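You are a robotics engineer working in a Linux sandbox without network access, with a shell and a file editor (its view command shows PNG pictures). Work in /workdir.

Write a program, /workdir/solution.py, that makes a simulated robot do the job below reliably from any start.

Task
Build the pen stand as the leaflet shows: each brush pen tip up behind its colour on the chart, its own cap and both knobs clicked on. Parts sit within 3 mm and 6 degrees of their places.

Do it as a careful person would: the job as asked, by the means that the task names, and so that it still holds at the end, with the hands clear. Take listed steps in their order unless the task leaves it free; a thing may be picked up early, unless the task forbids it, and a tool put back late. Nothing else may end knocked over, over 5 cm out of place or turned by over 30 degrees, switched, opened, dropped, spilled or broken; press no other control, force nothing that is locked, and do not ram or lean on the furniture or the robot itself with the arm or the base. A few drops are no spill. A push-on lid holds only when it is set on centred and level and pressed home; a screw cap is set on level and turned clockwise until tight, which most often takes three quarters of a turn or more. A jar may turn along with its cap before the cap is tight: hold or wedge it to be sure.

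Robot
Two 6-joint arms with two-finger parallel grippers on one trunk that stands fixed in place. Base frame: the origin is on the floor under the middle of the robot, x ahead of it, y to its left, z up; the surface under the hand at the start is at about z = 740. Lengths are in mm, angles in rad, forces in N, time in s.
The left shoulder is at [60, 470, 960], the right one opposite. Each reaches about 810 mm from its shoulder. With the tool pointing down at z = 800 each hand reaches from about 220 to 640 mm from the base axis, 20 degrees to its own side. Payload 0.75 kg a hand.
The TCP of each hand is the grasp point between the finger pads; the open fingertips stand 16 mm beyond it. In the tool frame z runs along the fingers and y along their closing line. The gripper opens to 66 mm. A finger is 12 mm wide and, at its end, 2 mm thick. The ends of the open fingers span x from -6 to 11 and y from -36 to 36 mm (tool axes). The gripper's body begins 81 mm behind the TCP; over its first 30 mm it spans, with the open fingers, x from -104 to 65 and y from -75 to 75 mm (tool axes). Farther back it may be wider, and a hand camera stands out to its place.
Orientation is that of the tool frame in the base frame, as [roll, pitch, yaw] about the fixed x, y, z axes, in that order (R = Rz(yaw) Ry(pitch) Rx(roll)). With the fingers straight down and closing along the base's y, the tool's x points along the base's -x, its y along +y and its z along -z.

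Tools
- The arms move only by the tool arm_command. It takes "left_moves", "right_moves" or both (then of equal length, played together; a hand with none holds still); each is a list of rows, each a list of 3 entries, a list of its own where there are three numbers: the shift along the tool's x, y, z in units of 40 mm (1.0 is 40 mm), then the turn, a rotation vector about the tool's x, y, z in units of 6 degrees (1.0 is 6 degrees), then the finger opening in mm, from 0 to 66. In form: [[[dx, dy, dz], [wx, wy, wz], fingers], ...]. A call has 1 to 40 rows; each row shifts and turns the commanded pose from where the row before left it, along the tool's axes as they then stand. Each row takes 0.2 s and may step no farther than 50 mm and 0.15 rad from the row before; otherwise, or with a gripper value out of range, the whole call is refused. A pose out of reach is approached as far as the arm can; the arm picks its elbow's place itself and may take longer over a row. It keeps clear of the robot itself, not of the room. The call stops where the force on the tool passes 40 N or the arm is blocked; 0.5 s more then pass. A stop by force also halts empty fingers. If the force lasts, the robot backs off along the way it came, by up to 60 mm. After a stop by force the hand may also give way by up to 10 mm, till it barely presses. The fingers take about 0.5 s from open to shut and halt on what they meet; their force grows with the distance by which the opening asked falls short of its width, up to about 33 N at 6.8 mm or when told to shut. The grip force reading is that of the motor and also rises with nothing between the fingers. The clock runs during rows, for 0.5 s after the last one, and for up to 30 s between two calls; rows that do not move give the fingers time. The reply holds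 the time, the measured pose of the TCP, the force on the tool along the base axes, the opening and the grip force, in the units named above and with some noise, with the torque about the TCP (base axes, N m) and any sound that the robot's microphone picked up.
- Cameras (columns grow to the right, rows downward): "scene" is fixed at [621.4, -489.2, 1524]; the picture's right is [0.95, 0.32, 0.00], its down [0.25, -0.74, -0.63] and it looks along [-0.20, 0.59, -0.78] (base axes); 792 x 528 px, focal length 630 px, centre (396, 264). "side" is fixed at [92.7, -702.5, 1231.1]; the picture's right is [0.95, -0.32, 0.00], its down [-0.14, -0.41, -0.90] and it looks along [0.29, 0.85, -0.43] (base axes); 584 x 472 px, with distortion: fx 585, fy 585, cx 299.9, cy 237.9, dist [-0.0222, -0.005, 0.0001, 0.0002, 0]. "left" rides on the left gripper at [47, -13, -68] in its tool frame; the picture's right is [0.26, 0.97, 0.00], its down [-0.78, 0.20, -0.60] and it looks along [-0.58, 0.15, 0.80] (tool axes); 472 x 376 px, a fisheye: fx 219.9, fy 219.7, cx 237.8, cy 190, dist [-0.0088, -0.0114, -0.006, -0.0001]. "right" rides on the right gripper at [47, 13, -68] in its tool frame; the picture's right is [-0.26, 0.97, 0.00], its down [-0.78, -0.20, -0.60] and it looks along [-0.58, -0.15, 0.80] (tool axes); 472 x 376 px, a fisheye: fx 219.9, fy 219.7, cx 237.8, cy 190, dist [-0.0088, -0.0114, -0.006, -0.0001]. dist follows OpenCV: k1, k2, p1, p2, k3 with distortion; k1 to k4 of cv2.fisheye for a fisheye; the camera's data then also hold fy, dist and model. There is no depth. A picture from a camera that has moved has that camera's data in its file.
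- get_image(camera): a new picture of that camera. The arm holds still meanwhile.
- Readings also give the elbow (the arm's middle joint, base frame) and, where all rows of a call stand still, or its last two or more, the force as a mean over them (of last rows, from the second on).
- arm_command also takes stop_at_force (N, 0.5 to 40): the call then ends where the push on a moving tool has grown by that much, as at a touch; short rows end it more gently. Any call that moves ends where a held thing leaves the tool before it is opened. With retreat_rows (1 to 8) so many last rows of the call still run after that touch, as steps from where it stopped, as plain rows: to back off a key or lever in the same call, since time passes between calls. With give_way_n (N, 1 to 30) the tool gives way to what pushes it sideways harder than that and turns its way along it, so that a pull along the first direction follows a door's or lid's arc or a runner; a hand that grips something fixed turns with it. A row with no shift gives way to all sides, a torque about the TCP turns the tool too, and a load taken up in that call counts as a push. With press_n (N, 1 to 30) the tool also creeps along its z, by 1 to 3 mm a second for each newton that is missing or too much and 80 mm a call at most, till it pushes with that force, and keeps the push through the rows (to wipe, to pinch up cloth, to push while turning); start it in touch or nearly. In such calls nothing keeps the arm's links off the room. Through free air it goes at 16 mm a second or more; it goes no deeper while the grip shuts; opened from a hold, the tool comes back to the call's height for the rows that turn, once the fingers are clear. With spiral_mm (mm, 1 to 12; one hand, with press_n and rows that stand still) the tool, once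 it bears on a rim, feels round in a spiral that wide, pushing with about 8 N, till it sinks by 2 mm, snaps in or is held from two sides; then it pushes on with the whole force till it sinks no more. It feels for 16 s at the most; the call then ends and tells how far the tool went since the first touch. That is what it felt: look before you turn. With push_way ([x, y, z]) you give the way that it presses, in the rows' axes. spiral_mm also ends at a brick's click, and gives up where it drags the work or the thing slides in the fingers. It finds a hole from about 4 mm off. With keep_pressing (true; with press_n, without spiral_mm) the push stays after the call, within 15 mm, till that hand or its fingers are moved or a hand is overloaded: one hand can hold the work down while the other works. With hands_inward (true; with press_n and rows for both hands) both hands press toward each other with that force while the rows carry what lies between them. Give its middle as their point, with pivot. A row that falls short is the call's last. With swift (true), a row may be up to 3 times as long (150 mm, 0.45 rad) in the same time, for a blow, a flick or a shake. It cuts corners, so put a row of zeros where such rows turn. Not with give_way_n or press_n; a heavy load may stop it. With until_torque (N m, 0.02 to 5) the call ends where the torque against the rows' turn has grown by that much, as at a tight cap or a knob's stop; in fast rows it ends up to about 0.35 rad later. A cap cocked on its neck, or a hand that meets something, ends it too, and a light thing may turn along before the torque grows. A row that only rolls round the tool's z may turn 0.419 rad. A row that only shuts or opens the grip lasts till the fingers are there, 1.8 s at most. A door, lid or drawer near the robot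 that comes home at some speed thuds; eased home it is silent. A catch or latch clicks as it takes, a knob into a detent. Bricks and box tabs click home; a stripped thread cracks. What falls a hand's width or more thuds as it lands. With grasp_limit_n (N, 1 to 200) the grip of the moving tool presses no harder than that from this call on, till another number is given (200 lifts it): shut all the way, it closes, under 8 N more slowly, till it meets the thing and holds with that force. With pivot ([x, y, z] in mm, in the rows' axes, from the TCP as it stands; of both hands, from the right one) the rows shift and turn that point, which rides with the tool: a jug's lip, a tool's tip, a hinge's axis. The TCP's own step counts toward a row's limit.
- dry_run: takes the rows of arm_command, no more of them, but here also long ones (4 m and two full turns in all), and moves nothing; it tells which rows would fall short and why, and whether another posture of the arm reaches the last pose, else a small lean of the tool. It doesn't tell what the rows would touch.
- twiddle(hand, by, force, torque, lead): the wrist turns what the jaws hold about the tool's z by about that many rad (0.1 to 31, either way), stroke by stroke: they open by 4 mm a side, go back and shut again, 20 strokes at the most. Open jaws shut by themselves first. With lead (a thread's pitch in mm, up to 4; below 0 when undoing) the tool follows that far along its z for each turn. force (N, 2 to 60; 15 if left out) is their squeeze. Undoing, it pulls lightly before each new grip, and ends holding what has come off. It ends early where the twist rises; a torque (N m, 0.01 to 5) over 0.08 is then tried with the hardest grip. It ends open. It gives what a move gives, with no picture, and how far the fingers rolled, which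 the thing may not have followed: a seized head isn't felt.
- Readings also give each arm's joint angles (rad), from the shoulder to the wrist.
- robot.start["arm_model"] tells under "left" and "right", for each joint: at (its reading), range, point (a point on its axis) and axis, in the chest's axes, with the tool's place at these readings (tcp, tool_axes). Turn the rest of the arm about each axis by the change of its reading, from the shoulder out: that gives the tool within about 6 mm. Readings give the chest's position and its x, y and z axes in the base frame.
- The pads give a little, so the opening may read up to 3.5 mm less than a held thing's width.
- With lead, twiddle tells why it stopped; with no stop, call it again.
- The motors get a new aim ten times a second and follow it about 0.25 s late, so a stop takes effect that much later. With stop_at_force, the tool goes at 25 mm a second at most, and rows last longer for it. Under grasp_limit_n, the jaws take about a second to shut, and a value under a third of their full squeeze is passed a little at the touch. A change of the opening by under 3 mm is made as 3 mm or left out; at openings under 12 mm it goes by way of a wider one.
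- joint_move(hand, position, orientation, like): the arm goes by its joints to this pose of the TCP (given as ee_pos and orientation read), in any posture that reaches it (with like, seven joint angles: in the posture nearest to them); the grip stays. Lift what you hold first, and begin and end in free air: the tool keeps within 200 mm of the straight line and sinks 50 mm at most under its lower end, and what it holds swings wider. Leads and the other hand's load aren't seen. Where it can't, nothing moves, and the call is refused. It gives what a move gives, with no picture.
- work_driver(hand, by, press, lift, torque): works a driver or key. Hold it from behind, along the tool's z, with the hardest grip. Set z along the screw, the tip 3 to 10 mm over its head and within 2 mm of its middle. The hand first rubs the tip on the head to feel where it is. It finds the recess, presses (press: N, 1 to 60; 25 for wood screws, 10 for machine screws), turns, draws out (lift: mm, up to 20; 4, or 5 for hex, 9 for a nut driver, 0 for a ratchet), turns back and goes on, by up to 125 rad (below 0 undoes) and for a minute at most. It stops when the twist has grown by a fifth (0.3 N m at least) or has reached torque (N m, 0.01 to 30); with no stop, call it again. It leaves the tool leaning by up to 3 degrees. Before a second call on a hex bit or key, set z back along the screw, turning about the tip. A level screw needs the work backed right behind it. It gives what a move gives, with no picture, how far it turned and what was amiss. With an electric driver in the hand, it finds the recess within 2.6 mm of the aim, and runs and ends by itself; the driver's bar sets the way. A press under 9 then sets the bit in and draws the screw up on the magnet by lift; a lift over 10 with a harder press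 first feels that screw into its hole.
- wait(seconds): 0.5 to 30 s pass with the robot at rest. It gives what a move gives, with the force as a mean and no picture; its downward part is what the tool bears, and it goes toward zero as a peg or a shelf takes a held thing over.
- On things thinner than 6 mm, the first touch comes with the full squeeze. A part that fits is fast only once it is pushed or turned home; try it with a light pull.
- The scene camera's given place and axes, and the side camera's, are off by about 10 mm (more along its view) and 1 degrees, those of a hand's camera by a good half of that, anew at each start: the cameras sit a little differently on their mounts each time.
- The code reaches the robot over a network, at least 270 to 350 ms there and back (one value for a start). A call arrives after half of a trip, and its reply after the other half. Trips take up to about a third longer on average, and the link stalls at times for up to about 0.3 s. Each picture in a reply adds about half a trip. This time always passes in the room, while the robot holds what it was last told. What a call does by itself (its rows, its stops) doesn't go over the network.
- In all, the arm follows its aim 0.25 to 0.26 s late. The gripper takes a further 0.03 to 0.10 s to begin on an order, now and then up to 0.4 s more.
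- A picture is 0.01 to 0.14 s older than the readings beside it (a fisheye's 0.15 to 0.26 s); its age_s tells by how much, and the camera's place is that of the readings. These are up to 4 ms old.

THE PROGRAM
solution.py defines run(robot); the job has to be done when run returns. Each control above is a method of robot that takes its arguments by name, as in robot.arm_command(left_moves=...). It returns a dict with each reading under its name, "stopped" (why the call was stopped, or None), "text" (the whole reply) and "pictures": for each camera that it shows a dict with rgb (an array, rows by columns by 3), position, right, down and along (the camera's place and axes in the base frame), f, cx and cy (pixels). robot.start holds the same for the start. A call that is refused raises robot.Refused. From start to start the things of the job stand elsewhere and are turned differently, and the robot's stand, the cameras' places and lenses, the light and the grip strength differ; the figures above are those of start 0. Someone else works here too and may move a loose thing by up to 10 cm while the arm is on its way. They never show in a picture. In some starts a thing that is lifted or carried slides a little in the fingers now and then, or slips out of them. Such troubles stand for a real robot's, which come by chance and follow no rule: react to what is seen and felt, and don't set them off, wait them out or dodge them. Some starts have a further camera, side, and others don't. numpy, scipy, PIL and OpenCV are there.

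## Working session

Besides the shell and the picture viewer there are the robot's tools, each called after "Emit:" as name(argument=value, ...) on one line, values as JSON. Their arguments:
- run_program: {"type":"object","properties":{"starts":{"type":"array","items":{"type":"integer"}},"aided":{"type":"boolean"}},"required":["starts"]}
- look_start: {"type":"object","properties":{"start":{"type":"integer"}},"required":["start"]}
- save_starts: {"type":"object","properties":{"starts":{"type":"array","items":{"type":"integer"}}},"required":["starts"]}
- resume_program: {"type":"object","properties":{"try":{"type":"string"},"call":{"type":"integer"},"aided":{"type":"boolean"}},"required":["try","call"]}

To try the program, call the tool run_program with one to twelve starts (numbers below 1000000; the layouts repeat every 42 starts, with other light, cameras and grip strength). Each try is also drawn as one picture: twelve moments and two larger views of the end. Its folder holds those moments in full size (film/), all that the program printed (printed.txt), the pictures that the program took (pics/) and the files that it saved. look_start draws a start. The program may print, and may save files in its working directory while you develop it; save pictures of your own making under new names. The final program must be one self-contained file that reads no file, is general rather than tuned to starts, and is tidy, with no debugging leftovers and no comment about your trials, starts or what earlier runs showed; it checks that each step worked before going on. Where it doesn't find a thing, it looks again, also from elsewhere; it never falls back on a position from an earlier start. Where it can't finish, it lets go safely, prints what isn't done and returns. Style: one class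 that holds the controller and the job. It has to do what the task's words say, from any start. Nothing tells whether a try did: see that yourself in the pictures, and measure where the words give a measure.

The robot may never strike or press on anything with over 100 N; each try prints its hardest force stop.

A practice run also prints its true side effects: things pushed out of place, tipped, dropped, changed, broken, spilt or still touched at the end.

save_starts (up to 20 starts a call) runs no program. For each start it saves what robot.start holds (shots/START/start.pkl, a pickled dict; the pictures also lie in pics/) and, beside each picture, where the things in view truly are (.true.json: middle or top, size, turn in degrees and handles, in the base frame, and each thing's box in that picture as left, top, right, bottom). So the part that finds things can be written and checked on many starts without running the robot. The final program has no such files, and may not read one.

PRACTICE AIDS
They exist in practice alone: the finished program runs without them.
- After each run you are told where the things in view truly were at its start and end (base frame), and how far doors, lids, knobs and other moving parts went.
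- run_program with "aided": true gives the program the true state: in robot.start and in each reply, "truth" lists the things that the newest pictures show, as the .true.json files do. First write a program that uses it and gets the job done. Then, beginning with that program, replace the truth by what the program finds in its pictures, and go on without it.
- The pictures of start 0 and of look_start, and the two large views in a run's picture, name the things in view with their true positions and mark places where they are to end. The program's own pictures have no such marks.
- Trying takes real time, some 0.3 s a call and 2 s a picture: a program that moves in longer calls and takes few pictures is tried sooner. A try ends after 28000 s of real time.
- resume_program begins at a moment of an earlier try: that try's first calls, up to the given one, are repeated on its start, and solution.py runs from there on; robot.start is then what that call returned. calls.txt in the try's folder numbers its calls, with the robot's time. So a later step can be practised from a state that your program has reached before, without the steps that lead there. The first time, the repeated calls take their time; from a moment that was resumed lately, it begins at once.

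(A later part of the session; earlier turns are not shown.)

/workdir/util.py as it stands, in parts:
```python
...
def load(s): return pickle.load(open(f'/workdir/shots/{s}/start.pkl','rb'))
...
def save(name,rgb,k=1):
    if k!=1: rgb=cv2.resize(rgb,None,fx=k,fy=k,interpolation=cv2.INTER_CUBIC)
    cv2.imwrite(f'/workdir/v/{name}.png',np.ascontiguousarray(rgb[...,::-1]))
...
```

View /workdir/v/g0.png

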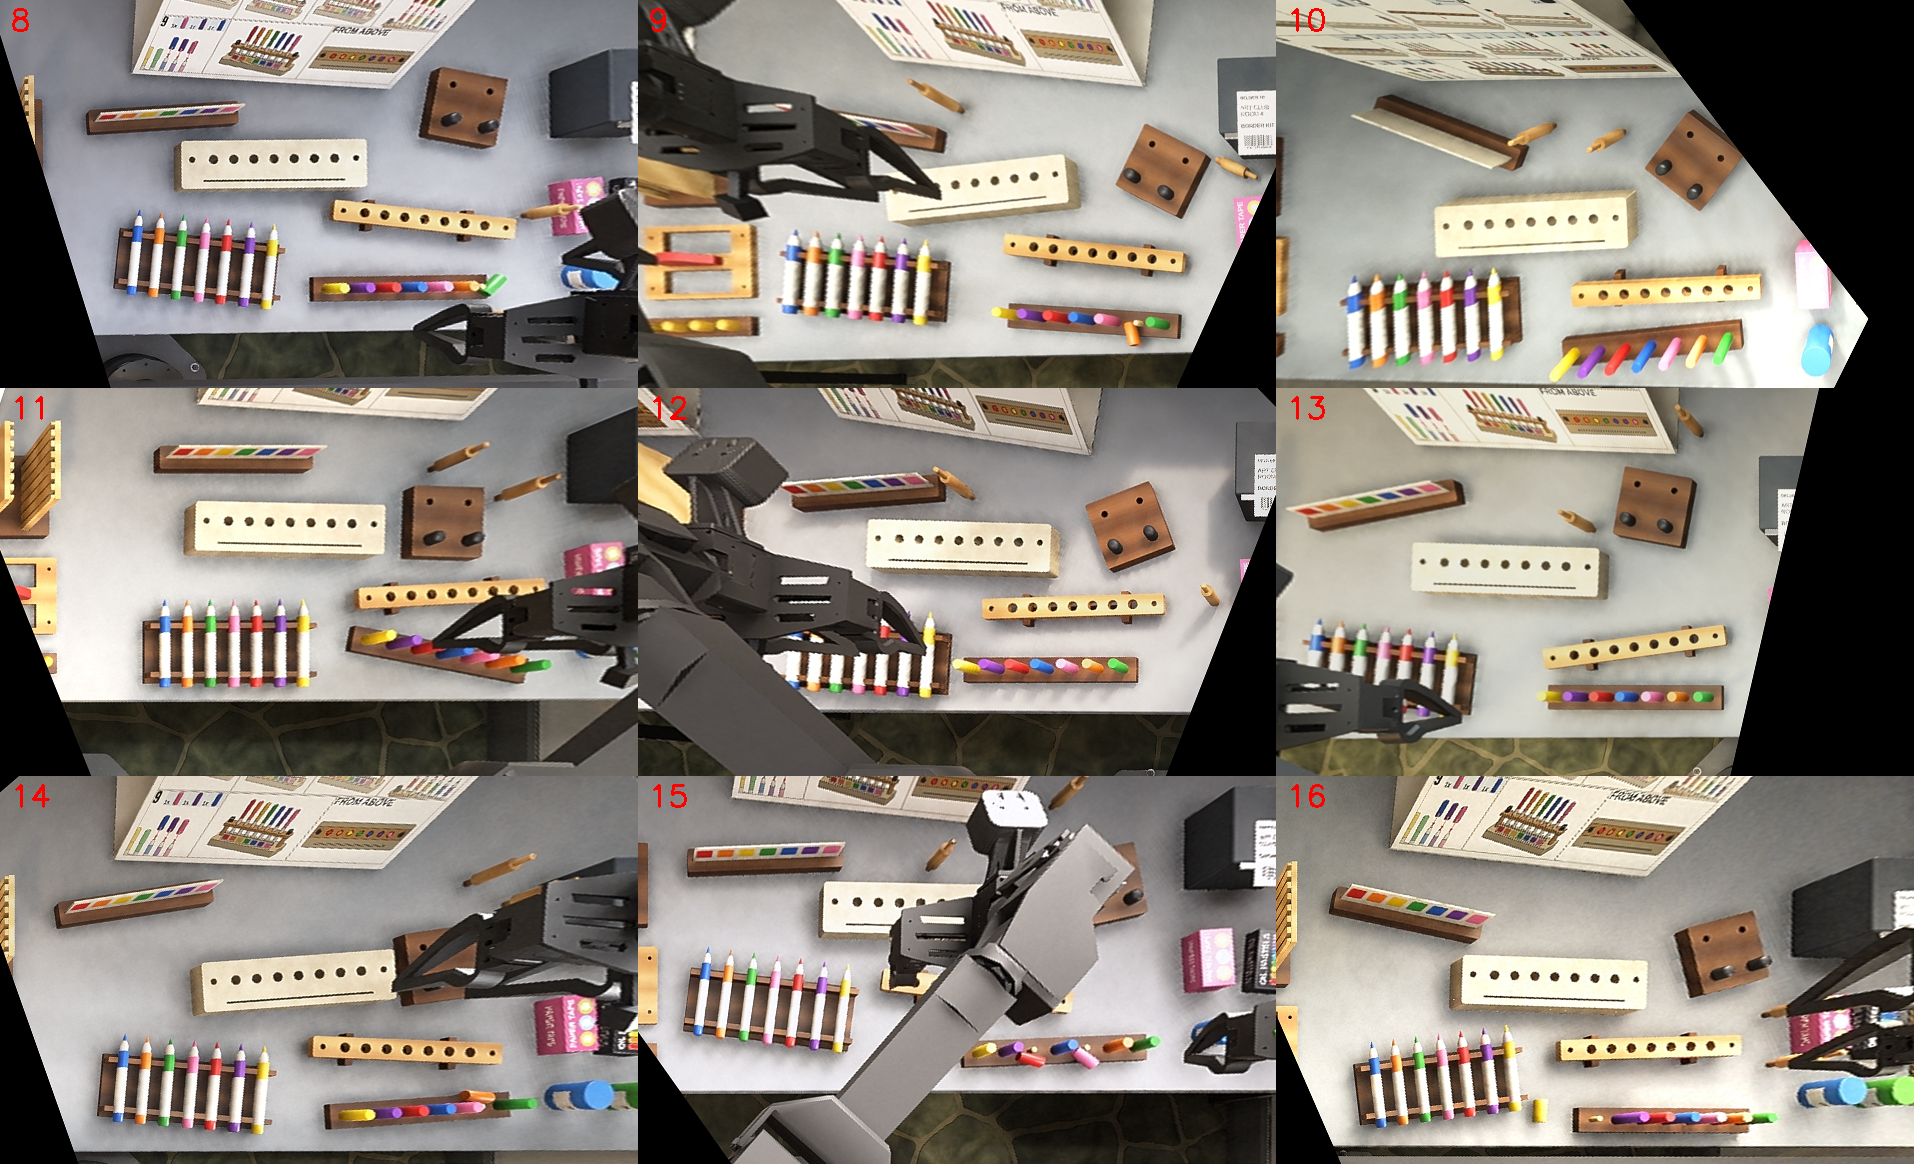

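View /workdir/v/g1.png

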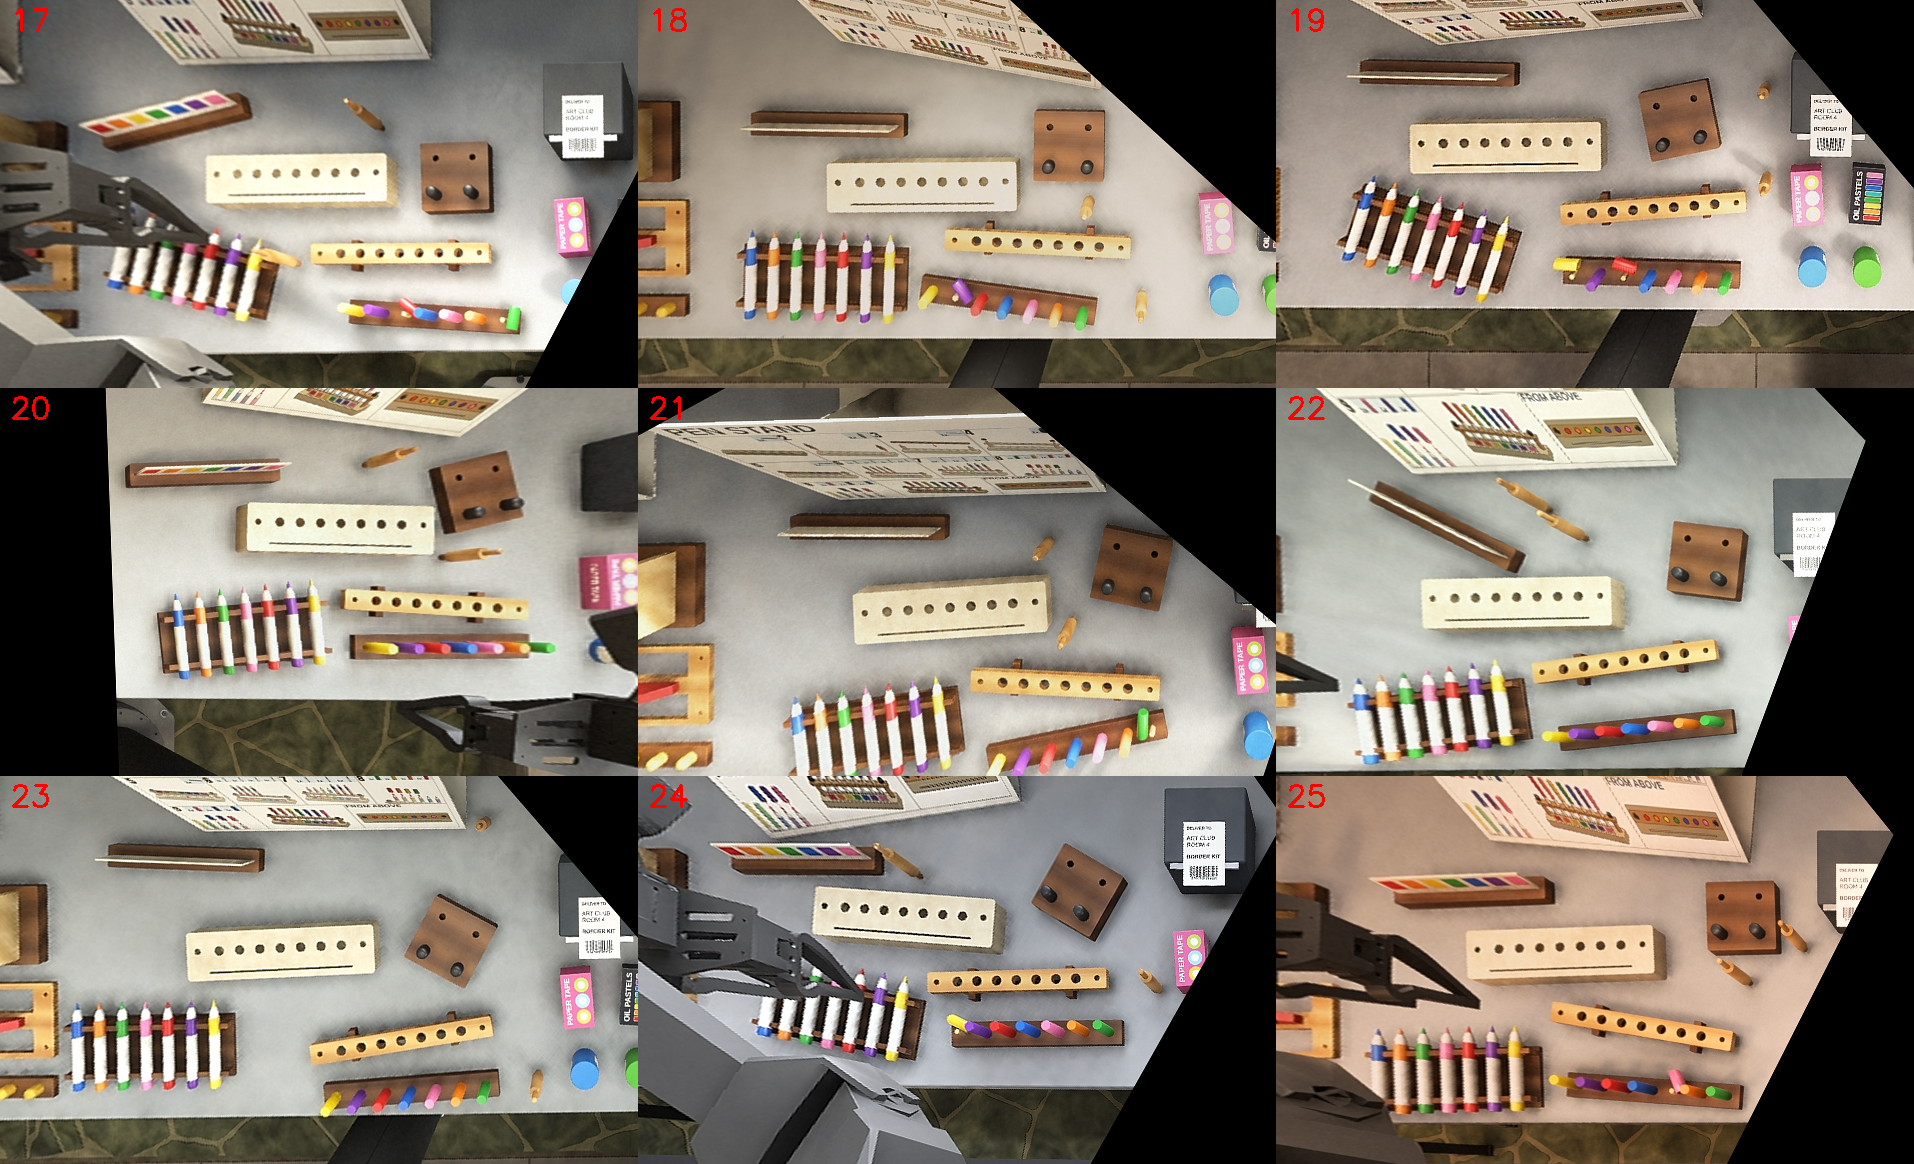

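View /workdir/v/g2.png

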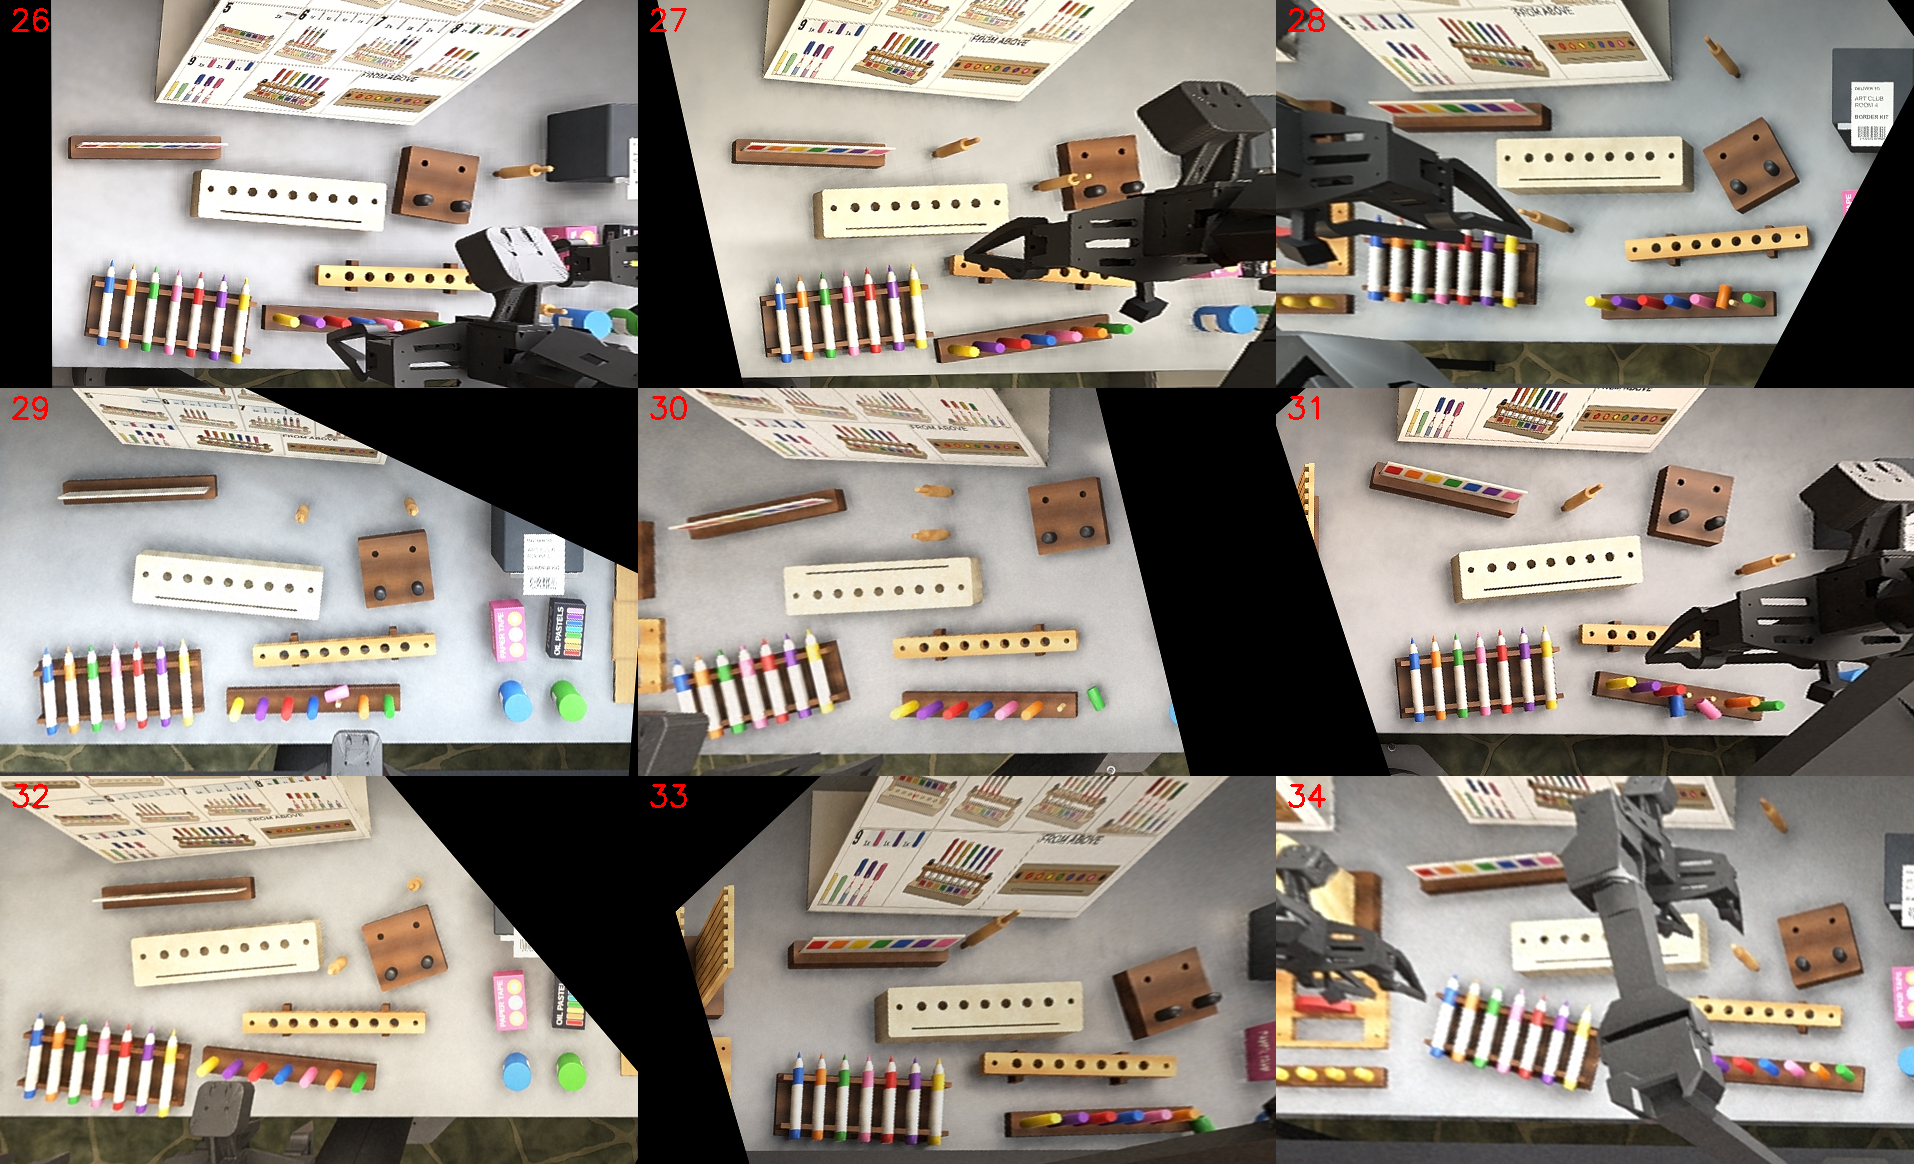

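View /workdir/v/g3.png

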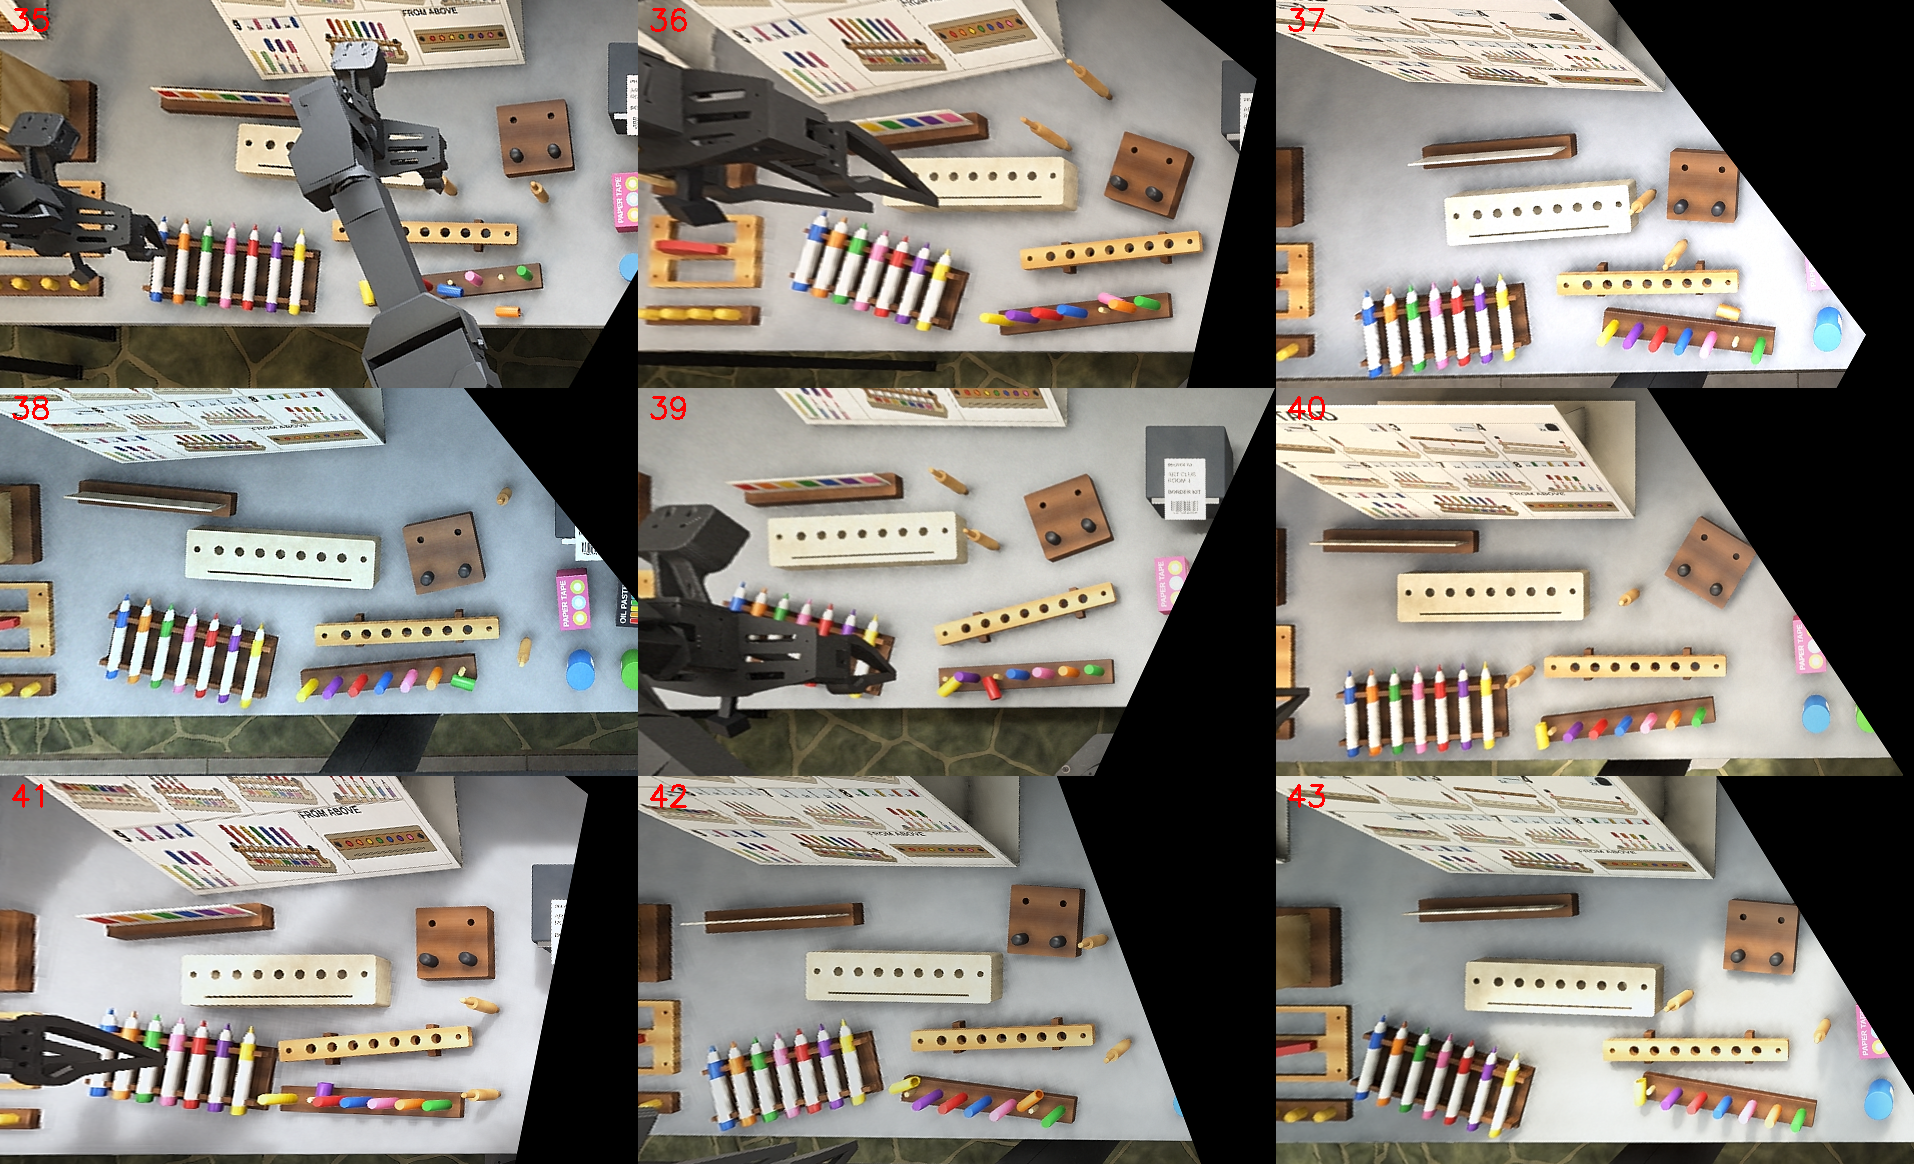

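```bash
cd /workdir; cat > solution.py <<'E'
import numpy as np, pickle, os, time
from scipy.spatial.transform import Rotation as Rot
LOG=[]
def pose(r,h): return np.array(r[h+'_ee_pos'],float), Rot.from_euler('xyz',r[h+'_orientation']).as_matrix()
def Rdown(yaw=0,pitch=0):
    return Rot.from_euler('z',yaw,degrees=True).as_matrix()@Rot.from_euler('y',-pitch,degrees=True).as_matrix()@np.diag([-1.,1,-1])
def run(robot):
    print(os.getcwd(), [a for a in dir(robot) if not a.startswith('_')])
    cmd={h:pose(robot.start,h) for h in('left','right')}
    def go(h,p,R,g=66,still=0,**kw):
        p0,R0=cmd[h]; p=np.array(p,float)
        w=Rot.from_matrix(R0.T@R).as_rotvec()
        n=int(max(1,np.ceil(np.linalg.norm(p-p0)/30),np.ceil(np.linalg.norm(w)/0.12)))
        rows=[];Rk=R0
        for k in range(n):
            rows.append([list(Rk.T@(p-p0)/n/40),list(np.degrees(w)/n/6),g]); Rk=Rk@Rot.from_rotvec(w/n).as_matrix()
        rows+=[[[0,0,0],[0,0,0],g]]*still
        t=time.time()
        r=robot.arm_command(**{h+'_moves':rows},**kw)
        cmd[h]=(p,R)
        q,Q=pose(r,h)
        print('go',h,p,'err',np.round(q-p,1),np.round(np.degrees(Rot.from_matrix(Q@R.T).as_rotvec()),2),'t',r['time'],'real',round(time.time()-t,2),list(r['pictures']),r['stopped'],r[h+'_ft_force'])
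        LOG.append(('go',h,p,R,r))
        return r
    def pic(c):
        t=time.time(); r=robot.get_image(camera=c); LOG.append(('pic',c,r)); print('pic',c,round(time.time()-t,2)); return r
    r=go('right',[440,-60,900],Rdown(),still=2); print(r['text']); print(list(r))
    r=pic('right'); print(r['text']); print(list(r))
    go('right',[440,-60,900],Rdown(),still=2)
    go('right',[440,-60,900],Rdown(),still=2)
    for i in range(4): go('right',[440,-60+i+1,900],Rdown(),still=1)
    for i in range(4): go('right',[440+i+1,-56,900],Rdown(),still=1)
    for i in range(4): go('right',[444,-56,899-i],Rdown(),still=1)
    go('right',[490,0,830],Rdown(),still=2); pic('right')
    go('right',[490,60,830],Rdown(),g=0,still=4); pic('right')
    go('right',[600,60,960],Rdown(0,20),still=2); pic('right')
    go('right',[600,-30,960],Rdown(0,20),still=2); pic('right')
    go('right',[560,-140,850],Rdown(),still=2); pic('right')
    go('right',[560,-232,850],Rdown(),still=2); pic('right')
    go('right',[390,-260,850],Rdown(),still=2); pic('right')
    go('right',[390,-80,830],Rdown(),still=2); pic('right')
    go('right',[290,-100,830],Rdown(),still=2); pic('right')
    go('right',[290,40,830],Rdown(),still=2); pic('right')
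    go('right',[350,-200,950],Rdown(),still=2)
    go('left',[340,270,830],Rdown(),still=2); pic('left')
    go('left',[540,287,830],Rdown(),still=2); pic('left')
    go('left',[490,140,830],Rdown(),still=2); r=pic('left'); print(r.get('truth'))
    r=robot.dry_run(left_moves=[[[-10,0,0],[0,0,0],66]]); print(r['text'])
    pickle.dump(LOG,open('log.pkl','wb'))
E
```

```text
(no output)
```

Emit:
run_program(starts=[0], aided=true)

```text
start 0: the program ran to its end; ended at 56 s after 44 calls; force stops 0; side effects: none; picture: runs/004_start0/film.png
truly, at the start (base frame, mm): pen stand foot middle [468.0, 84.0, 752.0], turned -91.0 degrees; pillar middle [360.0, -270.0, 776.0], turned 94.0 degrees; pillar middle [529.0, -232.0, 776.0], turned -72.0 degrees; pen deck middle [371.0, -77.0, 756.0], turned -88.0 degrees; colour chart middle [559.0, 287.0, 765.0], turned -86.0 degrees; red brush pen middle [318.0, 236.0, 759.0], turned -78.0 degrees; orange brush pen middle [296.0, 342.0, 759.0], turned -78.0 degrees; yellow brush pen middle [332.0, 165.0, 759.0], turned -78.0 degrees; green brush pen middle [303.0, 307.0, 759.0], turned -78.0 degrees; blue brush pen middle [289.0, 377.0, 759.0], turned -78.0 degrees; purple brush pen middle [325.0, 200.0, 759.0], turned -78.0 degrees; pink brush pen middle [311.0, 271.0, 759.0], turned -78.0 degrees; pillar knob middle [530.0, -108.0, 765.0], turned -93.0 degrees; pillar knob middle [526.0, -168.0, 765.0], turned -93.0 degrees; red brush pen cap middle [272.0, -7.0, 768.0], turned -97.0 degrees; orange brush pen cap middle [272.0, -121.0, 758.0], turned 157.0 degrees
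truly, at the end (base frame, mm): pen stand foot middle [468.0, 84.0, 752.0], turned -91.0 degrees; pillar middle [360.0, -270.0, 776.0], turned 94.0 degrees; pillar middle [529.0, -232.0, 776.0], turned -72.0 degrees; pen deck middle [371.0, -77.0, 756.0], turned -88.0 degrees; colour chart middle [559.0, 287.0, 765.0], turned -86.0 degrees; red brush pen middle [318.0, 236.0, 759.0], turned -78.0 degrees; orange brush pen middle [296.0, 342.0, 759.0], turned -78.0 degrees; yellow brush pen middle [332.0, 165.0, 759.0], turned -78.0 degrees; green brush pen middle [303.0, 307.0, 759.0], turned -78.0 degrees; blue brush pen middle [289.0, 377.0, 759.0], turned -78.0 degrees; purple brush pen middle [325.0, 200.0, 759.0], turned -78.0 degrees; pink brush pen middle [311.0, 271.0, 759.0], turned -78.0 degrees; pillar knob middle [530.0, -108.0, 765.0], turned -93.0 degrees; pillar knob middle [526.0, -168.0, 765.0], turned -93.0 degrees; red brush pen cap middle [272.0, -7.0, 768.0], turned -97.0 degrees; orange brush pen cap middle [272.0, -121.0, 758.0], turned 157.0 degrees
, 4.3, 0.4]
pic left 0.61
[{'name': 'pen stand foot', 'centre': [468.0, 84.0, 752.0], 'size': [294.0, 76.0, 24.0], 'yaw': -91.0, 'tilt': 0, 'foot_top_z': [740.0, 764.0]}, {'name': 'pillar', 'centre': [360.0, -270.0, 776.0], 'size': [18.0, 18.0, 72.0], 'yaw': 94.0, 'tilt': 0, 'foot_top_z': [740.0, 811.0]}, {'name': 'pillar', 'centre': [529.0, -232.0, 776.0], 'size': [18.0, 18.0, 72.0], 'yaw': -72.0, 'tilt': 0, 'foot_top_z': [740.0, 811.0]}, {'name': 'pen deck', 'centre': [371.0, -77.0, 756.0], 'size': [290.0, 32.0, 8.0], 'yaw': -88.0, 'tilt': 0, 'foot_top_z': [752.0, 760.0]}, {'name': 'colour chart', 'centre': [559.0, 287.0, 765.0], 'size': [224.0, 3.0, 40.0], 'yaw': -86.0, 'tilt': 0, 'foot_top_z':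 [745.0, 785.0]}, {'name': 'red brush pen', 'centre': [318.0, 236.0, 759.0], 'size': [14.0, 14.0, 137.0], 'yaw': -78.0, 'tilt': 90, 'foot_top_z': [751.0, 766.0]}, {'name': 'orange brush pen', 'centre': [296.0, 342.0, 759.0], 'size': [14.0, 14.0, 137.0], 'yaw': -78.0, 'tilt': 90, 'foot_top_z': [751.0, 766.0]}, {'name': 'yellow brush pen', 'centre': [332.0, 165.0, 759.0], 'size': [14.0, 14.0, 137.0], 'yaw': -78.0, 'tilt': 90, 'foot_top_z': [751.0, 766.0]}, {'name': 'green brush pen', 'centre': [303.0, 307.0, 759.0], 'size': [14.0, 14.0, 137.0], 'yaw': -78.0, 'tilt': 90, 'foot_top_z': [751.0, 766.0]}, {'name': 'blue brush pen', 'centre': [289.0, 377.0, 759.0], 'size': [14.0, 14.0, 137.0], 'yaw': -78.0, 'tilt': 90, 'foot_top_z': [751.0, 766.0]}, {'name': 'purple brush pen', 'centre': [325.0, 200.0, 759.0], 'size': [14.0, 14.0, 137.0], 'yaw': -78.0, 'tilt': 90, 'foot_top_z': [751.0, 766.0]}, {'name': 'pink brush pen', 'centre': [311.0, 271.0, 759.0], 'size': [14.0, 14.0, 137.0], 'yaw': -78.0, 'tilt': 90, 'foot_top_z': [751.0, 766.0]}, {'name': 'pillar knob', 'centre': [530.0, -108.0, 765.0], 'size': [19.0, 19.0, 18.0], 'yaw': -93.0, 'tilt': 0, 'foot_top_z': [756.0, 774.0]}, {'name': 'pillar knob', 'centre': [526.0, -168.0, 765.0], 'size': [19.0, 19.0, 18.0], 'yaw': -93.0, 'tilt': 0, 'foot_top_z': [756.0, 774.0]}, {'name': 'red brush pen cap', 'centre': [272.0, -7.0, 768.0], 'size': [17.0, 17.0, 36.0], 'yaw': -97.0, 'tilt': 0, 'foot_top_z': [750.0, 786.0]}, {'name': 'orange brush pen cap', 'centre': [272.0, -121.0, 758.0], 'size': [17.0, 17.0, 36.0], 'yaw': 157.0, 'tilt': 90, 'foot_top_z': [750.0, 767.0]}]
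left hand would fall short: row 1 (row 1: joint 2 at its end (1 is at the shoulder); short by 330.0 mm and 0.0 rad; no clear posture reaches the last pose from here)
```

```bash
cd /workdir/runs/004_start0; ls . pics film; cut -c1-300 printed.txt | head -120; head -5 calls.txt
```

```text
.:
calls.txt
film
film.png
log.pkl
pics
printed.txt
solution.py

film:
00_0s.png
01_5s.png
02_12s.png
03_18s.png
04_23s.png
05_31s.png
06_31s.png
07_36s.png
08_41s.png
09_47s.png
10_53s.png
11_56s.png

pics:
000_left.json
000_left.png
000_right.json
000_right.png
000_scene.json
000_scene.png
000_side.json
000_side.png
002_right.json
002_right.png
021_right.json
021_right.png
024_right.json
024_right.png
026_right.json
026_right.png
028_right.json
028_right.png
031_right.json
031_right.png
033_right.json
033_right.png
036_right.json
036_right.png
038_right.json
038_right.png
040_right.json
040_right.png
043_right.json
043_right.png
047_left.json
047_left.png
050_left.json
050_left.png
052_left.json
052_left.png
/workdir/runs/004_start0 ['Refused', 'start']
go right [440. -60. 900.] err [ 1.8 -2.4  1.7] [ 0.09 -0.   -0.32] t 2.1 real 0.97 [] None [-6.9, -6.9, -1.9]
time: 2.1
left_ee_pos: [442.8, 333.0, 981.0]
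left_orientation: [3.135, -0.014, 3.14]
left_ft_force: [1.2, -0.7, 0.7]
left_mean force: [0.63, 0.2, 0.16]
left_ft_torque: [-0.05, 0.01, 0.03]
left_gripper_width: 65.9
left_grip_force: 0.0
left_joint angles: [0.346, 0.194, 0.0, 1.585, -0.002, 1.379, 0.344]
left_elbow: [169.0, 431.0, 1243.0]
right_ee_pos: [441.8, -62.4, 901.7]
right_orientation: [3.14, 0.0, 3.136]
right_ft_force: [-6.9, -6.9, -1.9]
right_mean force: [-6.0, -6.18, -1.48]
right_ft_torque: [0.04, -0.12, 0.0]
right_gripper_width: 65.9
right_grip_force: 0.0
right_joint angles: [0.819, 0.813, 0.0, 0.829, 0.002, 1.497, 0.822]
right_elbow: [237.1, -281.1, 1123.0]
right joints allow a turn about the tool's z of: [2.094, -3.84]
chest position: [0.1, 0.1, 960.1]
chest axes: [[1.0, 0.0, 0.0], [0.0, 1.0, 0.0], [0.0, 0.0, 1.0]]
['stopped', 'text', 'time', 'left_ee_pos', 'left_orientation', 'left_ft_force', 'left_mean force', 'left_ft_torque', 'left_gripper_width', 'left_grip_force', 'left_joint angles', 'left_elbow', 'right_ee_pos', 'right_orientation', 'right_ft_force', 'right_mean force', 'right_ft_torque', 'right_grippe
pic right 0.63
taken
['stopped', 'text', 'taken', 'truth', 'pictures']
go right [440. -60. 900.] err [ 1.9 -2.3  1.8] [ 0.09 -0.   -0.32] t 4.0 real 0.7 [] None [-4.6, -5.4, -0.1]
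go right [440. -60. 900.] err [ 2.  -2.1  1.8] [ 0.09 -0.11 -0.32] t 5.4 real 0.64 [] None [-5.6, -4.9, -0.3]
go right [440. -59. 900.] err [ 2.  -3.1  1.9] [ 0.21 -0.12 -0.32] t 6.6 real 0.7 [] None [-3.2, -3.9, -0.4]
go right [440. -58. 900.] err [ 1.9 -2.3  1.8] [ 0.09 -0.   -0.21] t 7.9 real 0.6 [] None [-6.4, -7.1, -1.0]
go right [440. -57. 900.] err [ 1.5 -1.5  1.7] [ 0.09 -0.   -0.09] t 9.1 real 0.58 [] None [-6.5, -7.6, -1.1]
go right [440. -56. 900.] err [ 0.9 -1.8  2.1] [ 0.21 -0.   -0.21] t 10.3 real 0.57 [] None [-6.5, -7.5, -0.6]
go right [441. -56. 900.] err [ 0.5 -1.2  2.1] [ 0.21 -0.11 -0.21] t 11.5 real 0.59 [] None [-7.3, -7.4, -0.2]
go right [442. -56. 900.] err [-0.5 -1.1  1.7] [ 0.21 -0.   -0.21] t 12.8 real 0.7 [] None [-5.6, -6.0, -0.2]
go right [443. -56. 900.] err [-0.7 -0.3  1.6] [ 0.21 -0.   -0.21] t 14.0 real 0.56 [] None [-6.9, -6.4, -0.9]
go right [444. -56. 900.] err [-1.3  0.2  1. ] [ 0.09 -0.   -0.21] t 15.2 real 0.57 [] None [-6.9, -7.5, -0.9]
go right [444. -56. 899.] err [-0.6  0.9  0.9] [ 0.21 -0.   -0.21] t 16.4 real 0.56 [] None [-2.4, -2.4, -0.5]
go right [444. -56. 898.] err [-0.6  0.9  1.8] [ 0.21 -0.   -0.21] t 17.6 real 0.56 [] None [-2.5, -3.0, 0.3]
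go right [444. -56. 897.] err [0.  1.3 2.1] [ 0.32 -0.12 -0.21] t 18.9 real 0.76 [] None [1.3, 0.8, 1.4]
go right [444. -56. 896.] err [0.  1.4 2.8] [ 0.32 -0.12 -0.21] t 20.1 real 0.62 [] None [0.6, 1.2, 1.1]
go right [490.   0. 830.] err [-26.2 -32.6  40. ] [ 0.09  0.11 -0.21] t 21.3 real 0.61 [] None [-3.1, -3.0, 0.8]
pic right 0.65
go right [490.  60. 830.] err [-25.9 -92.2  40.1] [ 0.09 -0.   -0.32] t 23.3 real 0.85 [] None [-2.0, -2.7, -0.6]
pic right 0.81
go right [600.  60. 960.] err [-133.4  -92.8  -87.1] [-0.08 19.2  -0.05] t 25.3 real 0.89 [] None [0.1, -1.1, 0.1]
pic right 0.67
go right [600. -30. 960.] err [-131.1  -96.1  -94.3] [-0.45 19.71 -0.29] t 27.8 real 1.09 [] None [8.1, 6.5, -0.1]
pic right 0.67
go right [ 560. -140.  850.] err [-165.6  -92.4  -68.3] [-0.   19.08  0.2 ] t 30.7 real 1.32 [] None [5.5, 2.6, -1.5]
pic right 0.81
go right [ 560. -232.  850.] err [-167.9  -89.4  -68.2] [ 0.45 19.31  0.12] t 33.2 real 1.31 [] None [4.0, 2.1, -1.1]
pic right 0.7
go right [ 390. -260.  850.] err [-154.4  -92.6  -10.6] [ 0.54 18.68  0.28] t 36.0 real 1.7 [] None [3.3, 1.5, -2.1]
pic right 0.78
go right [390. -80. 830.] err [-160.6  -96.2   -6.5] [ 0.26 18.28  0.32] t 39.1 real 1.38 [] None [-2.9, -2.9, 0.5]
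pic right 0.62
go right [ 290. -100.  830.] err [-98.5 -81.4   4.2] [-0.26 18.62  0.35] t 40.8 real 0.72 [] None [2.4, 3.8, -2.2]
pic right 0.61
go right [290.  40. 830.] err [-100.2 -107.     6.7] [ 0.17 18.33  0.17] t 43.1 real 1.12 [] None [-2.7, -4.1, 1.2]
pic right 0.62
go right [ 350. -200.  950.] err [ -62.3 -106.1  -24. ] [ 0.46 18.91  0.07] t 46.8 real 1.75 [] None [2.3, 0.9, -0.9]
go left [340. 270. 830.] err [ 3.4 -1.4  4.6] [-0.09 -0.52  0.09] t 49.5 real 1.51 [] None [0.5, -1.3, 1.7]
pic left 0.67
go left [540. 287. 830.] err [-1.7  0.2  0.5] [0.21 0.11 0.09] t 52.5 real 1.43 [] None [-6.9, 2.6, 0.2]
pic left 0.73
go left [490. 140. 830.] err [ 1.2 -3.  -1.4] [ 0.44 -0.   -0.21] t 55.5 real 1.24 [] None [-6.6, 4.3, 0.4]
pic left 0.61
[{'name': 'pen stand foot', 'centre': [468.0, 84.0, 752.0], 'size': [294.0, 76.0, 24.0], 'yaw': -91.0, 'tilt': 0, 'foot_top_z': [740.0, 764.0]}, {'name': 'pillar', 'centre': [360.0, -270.0, 776.0], 'size': [18.0, 18.0, 72.0], 'yaw': 94.0, 'tilt': 0, 'foot_top_z': [740.0, 811.0]}, {'name': 'pillar', 
left hand would fall short: row 1 (row 1: joint 2 at its end (1 is at the shoulder); short by 330.0 mm and 0.0 rad; no clear posture reaches the last pose from here)
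1 2.1 s arm_command
2 2.4 s get_image
3 4.0 s arm_command
4 5.4 s arm_command
5 6.6 s arm_command
```

```bash
cd /workdir; python3 -c "
from util import *
L=pickle.load(open('runs/004_start0/log.pkl','rb'))
P=[list(e[2]['pictures'].values())[0] for e in L if e[0]=='pic']
print(len(P))
save('a',np.vstack([np.hstack([P[i]['rgb'] for i in r]) for r in ((1,2),(11,13))]),2)
save('b',np.vstack([np.hstack([P[i]['rgb'] for i in r]) for r in ((5,6),(4,12))]),2)
"
```

```text
14
```

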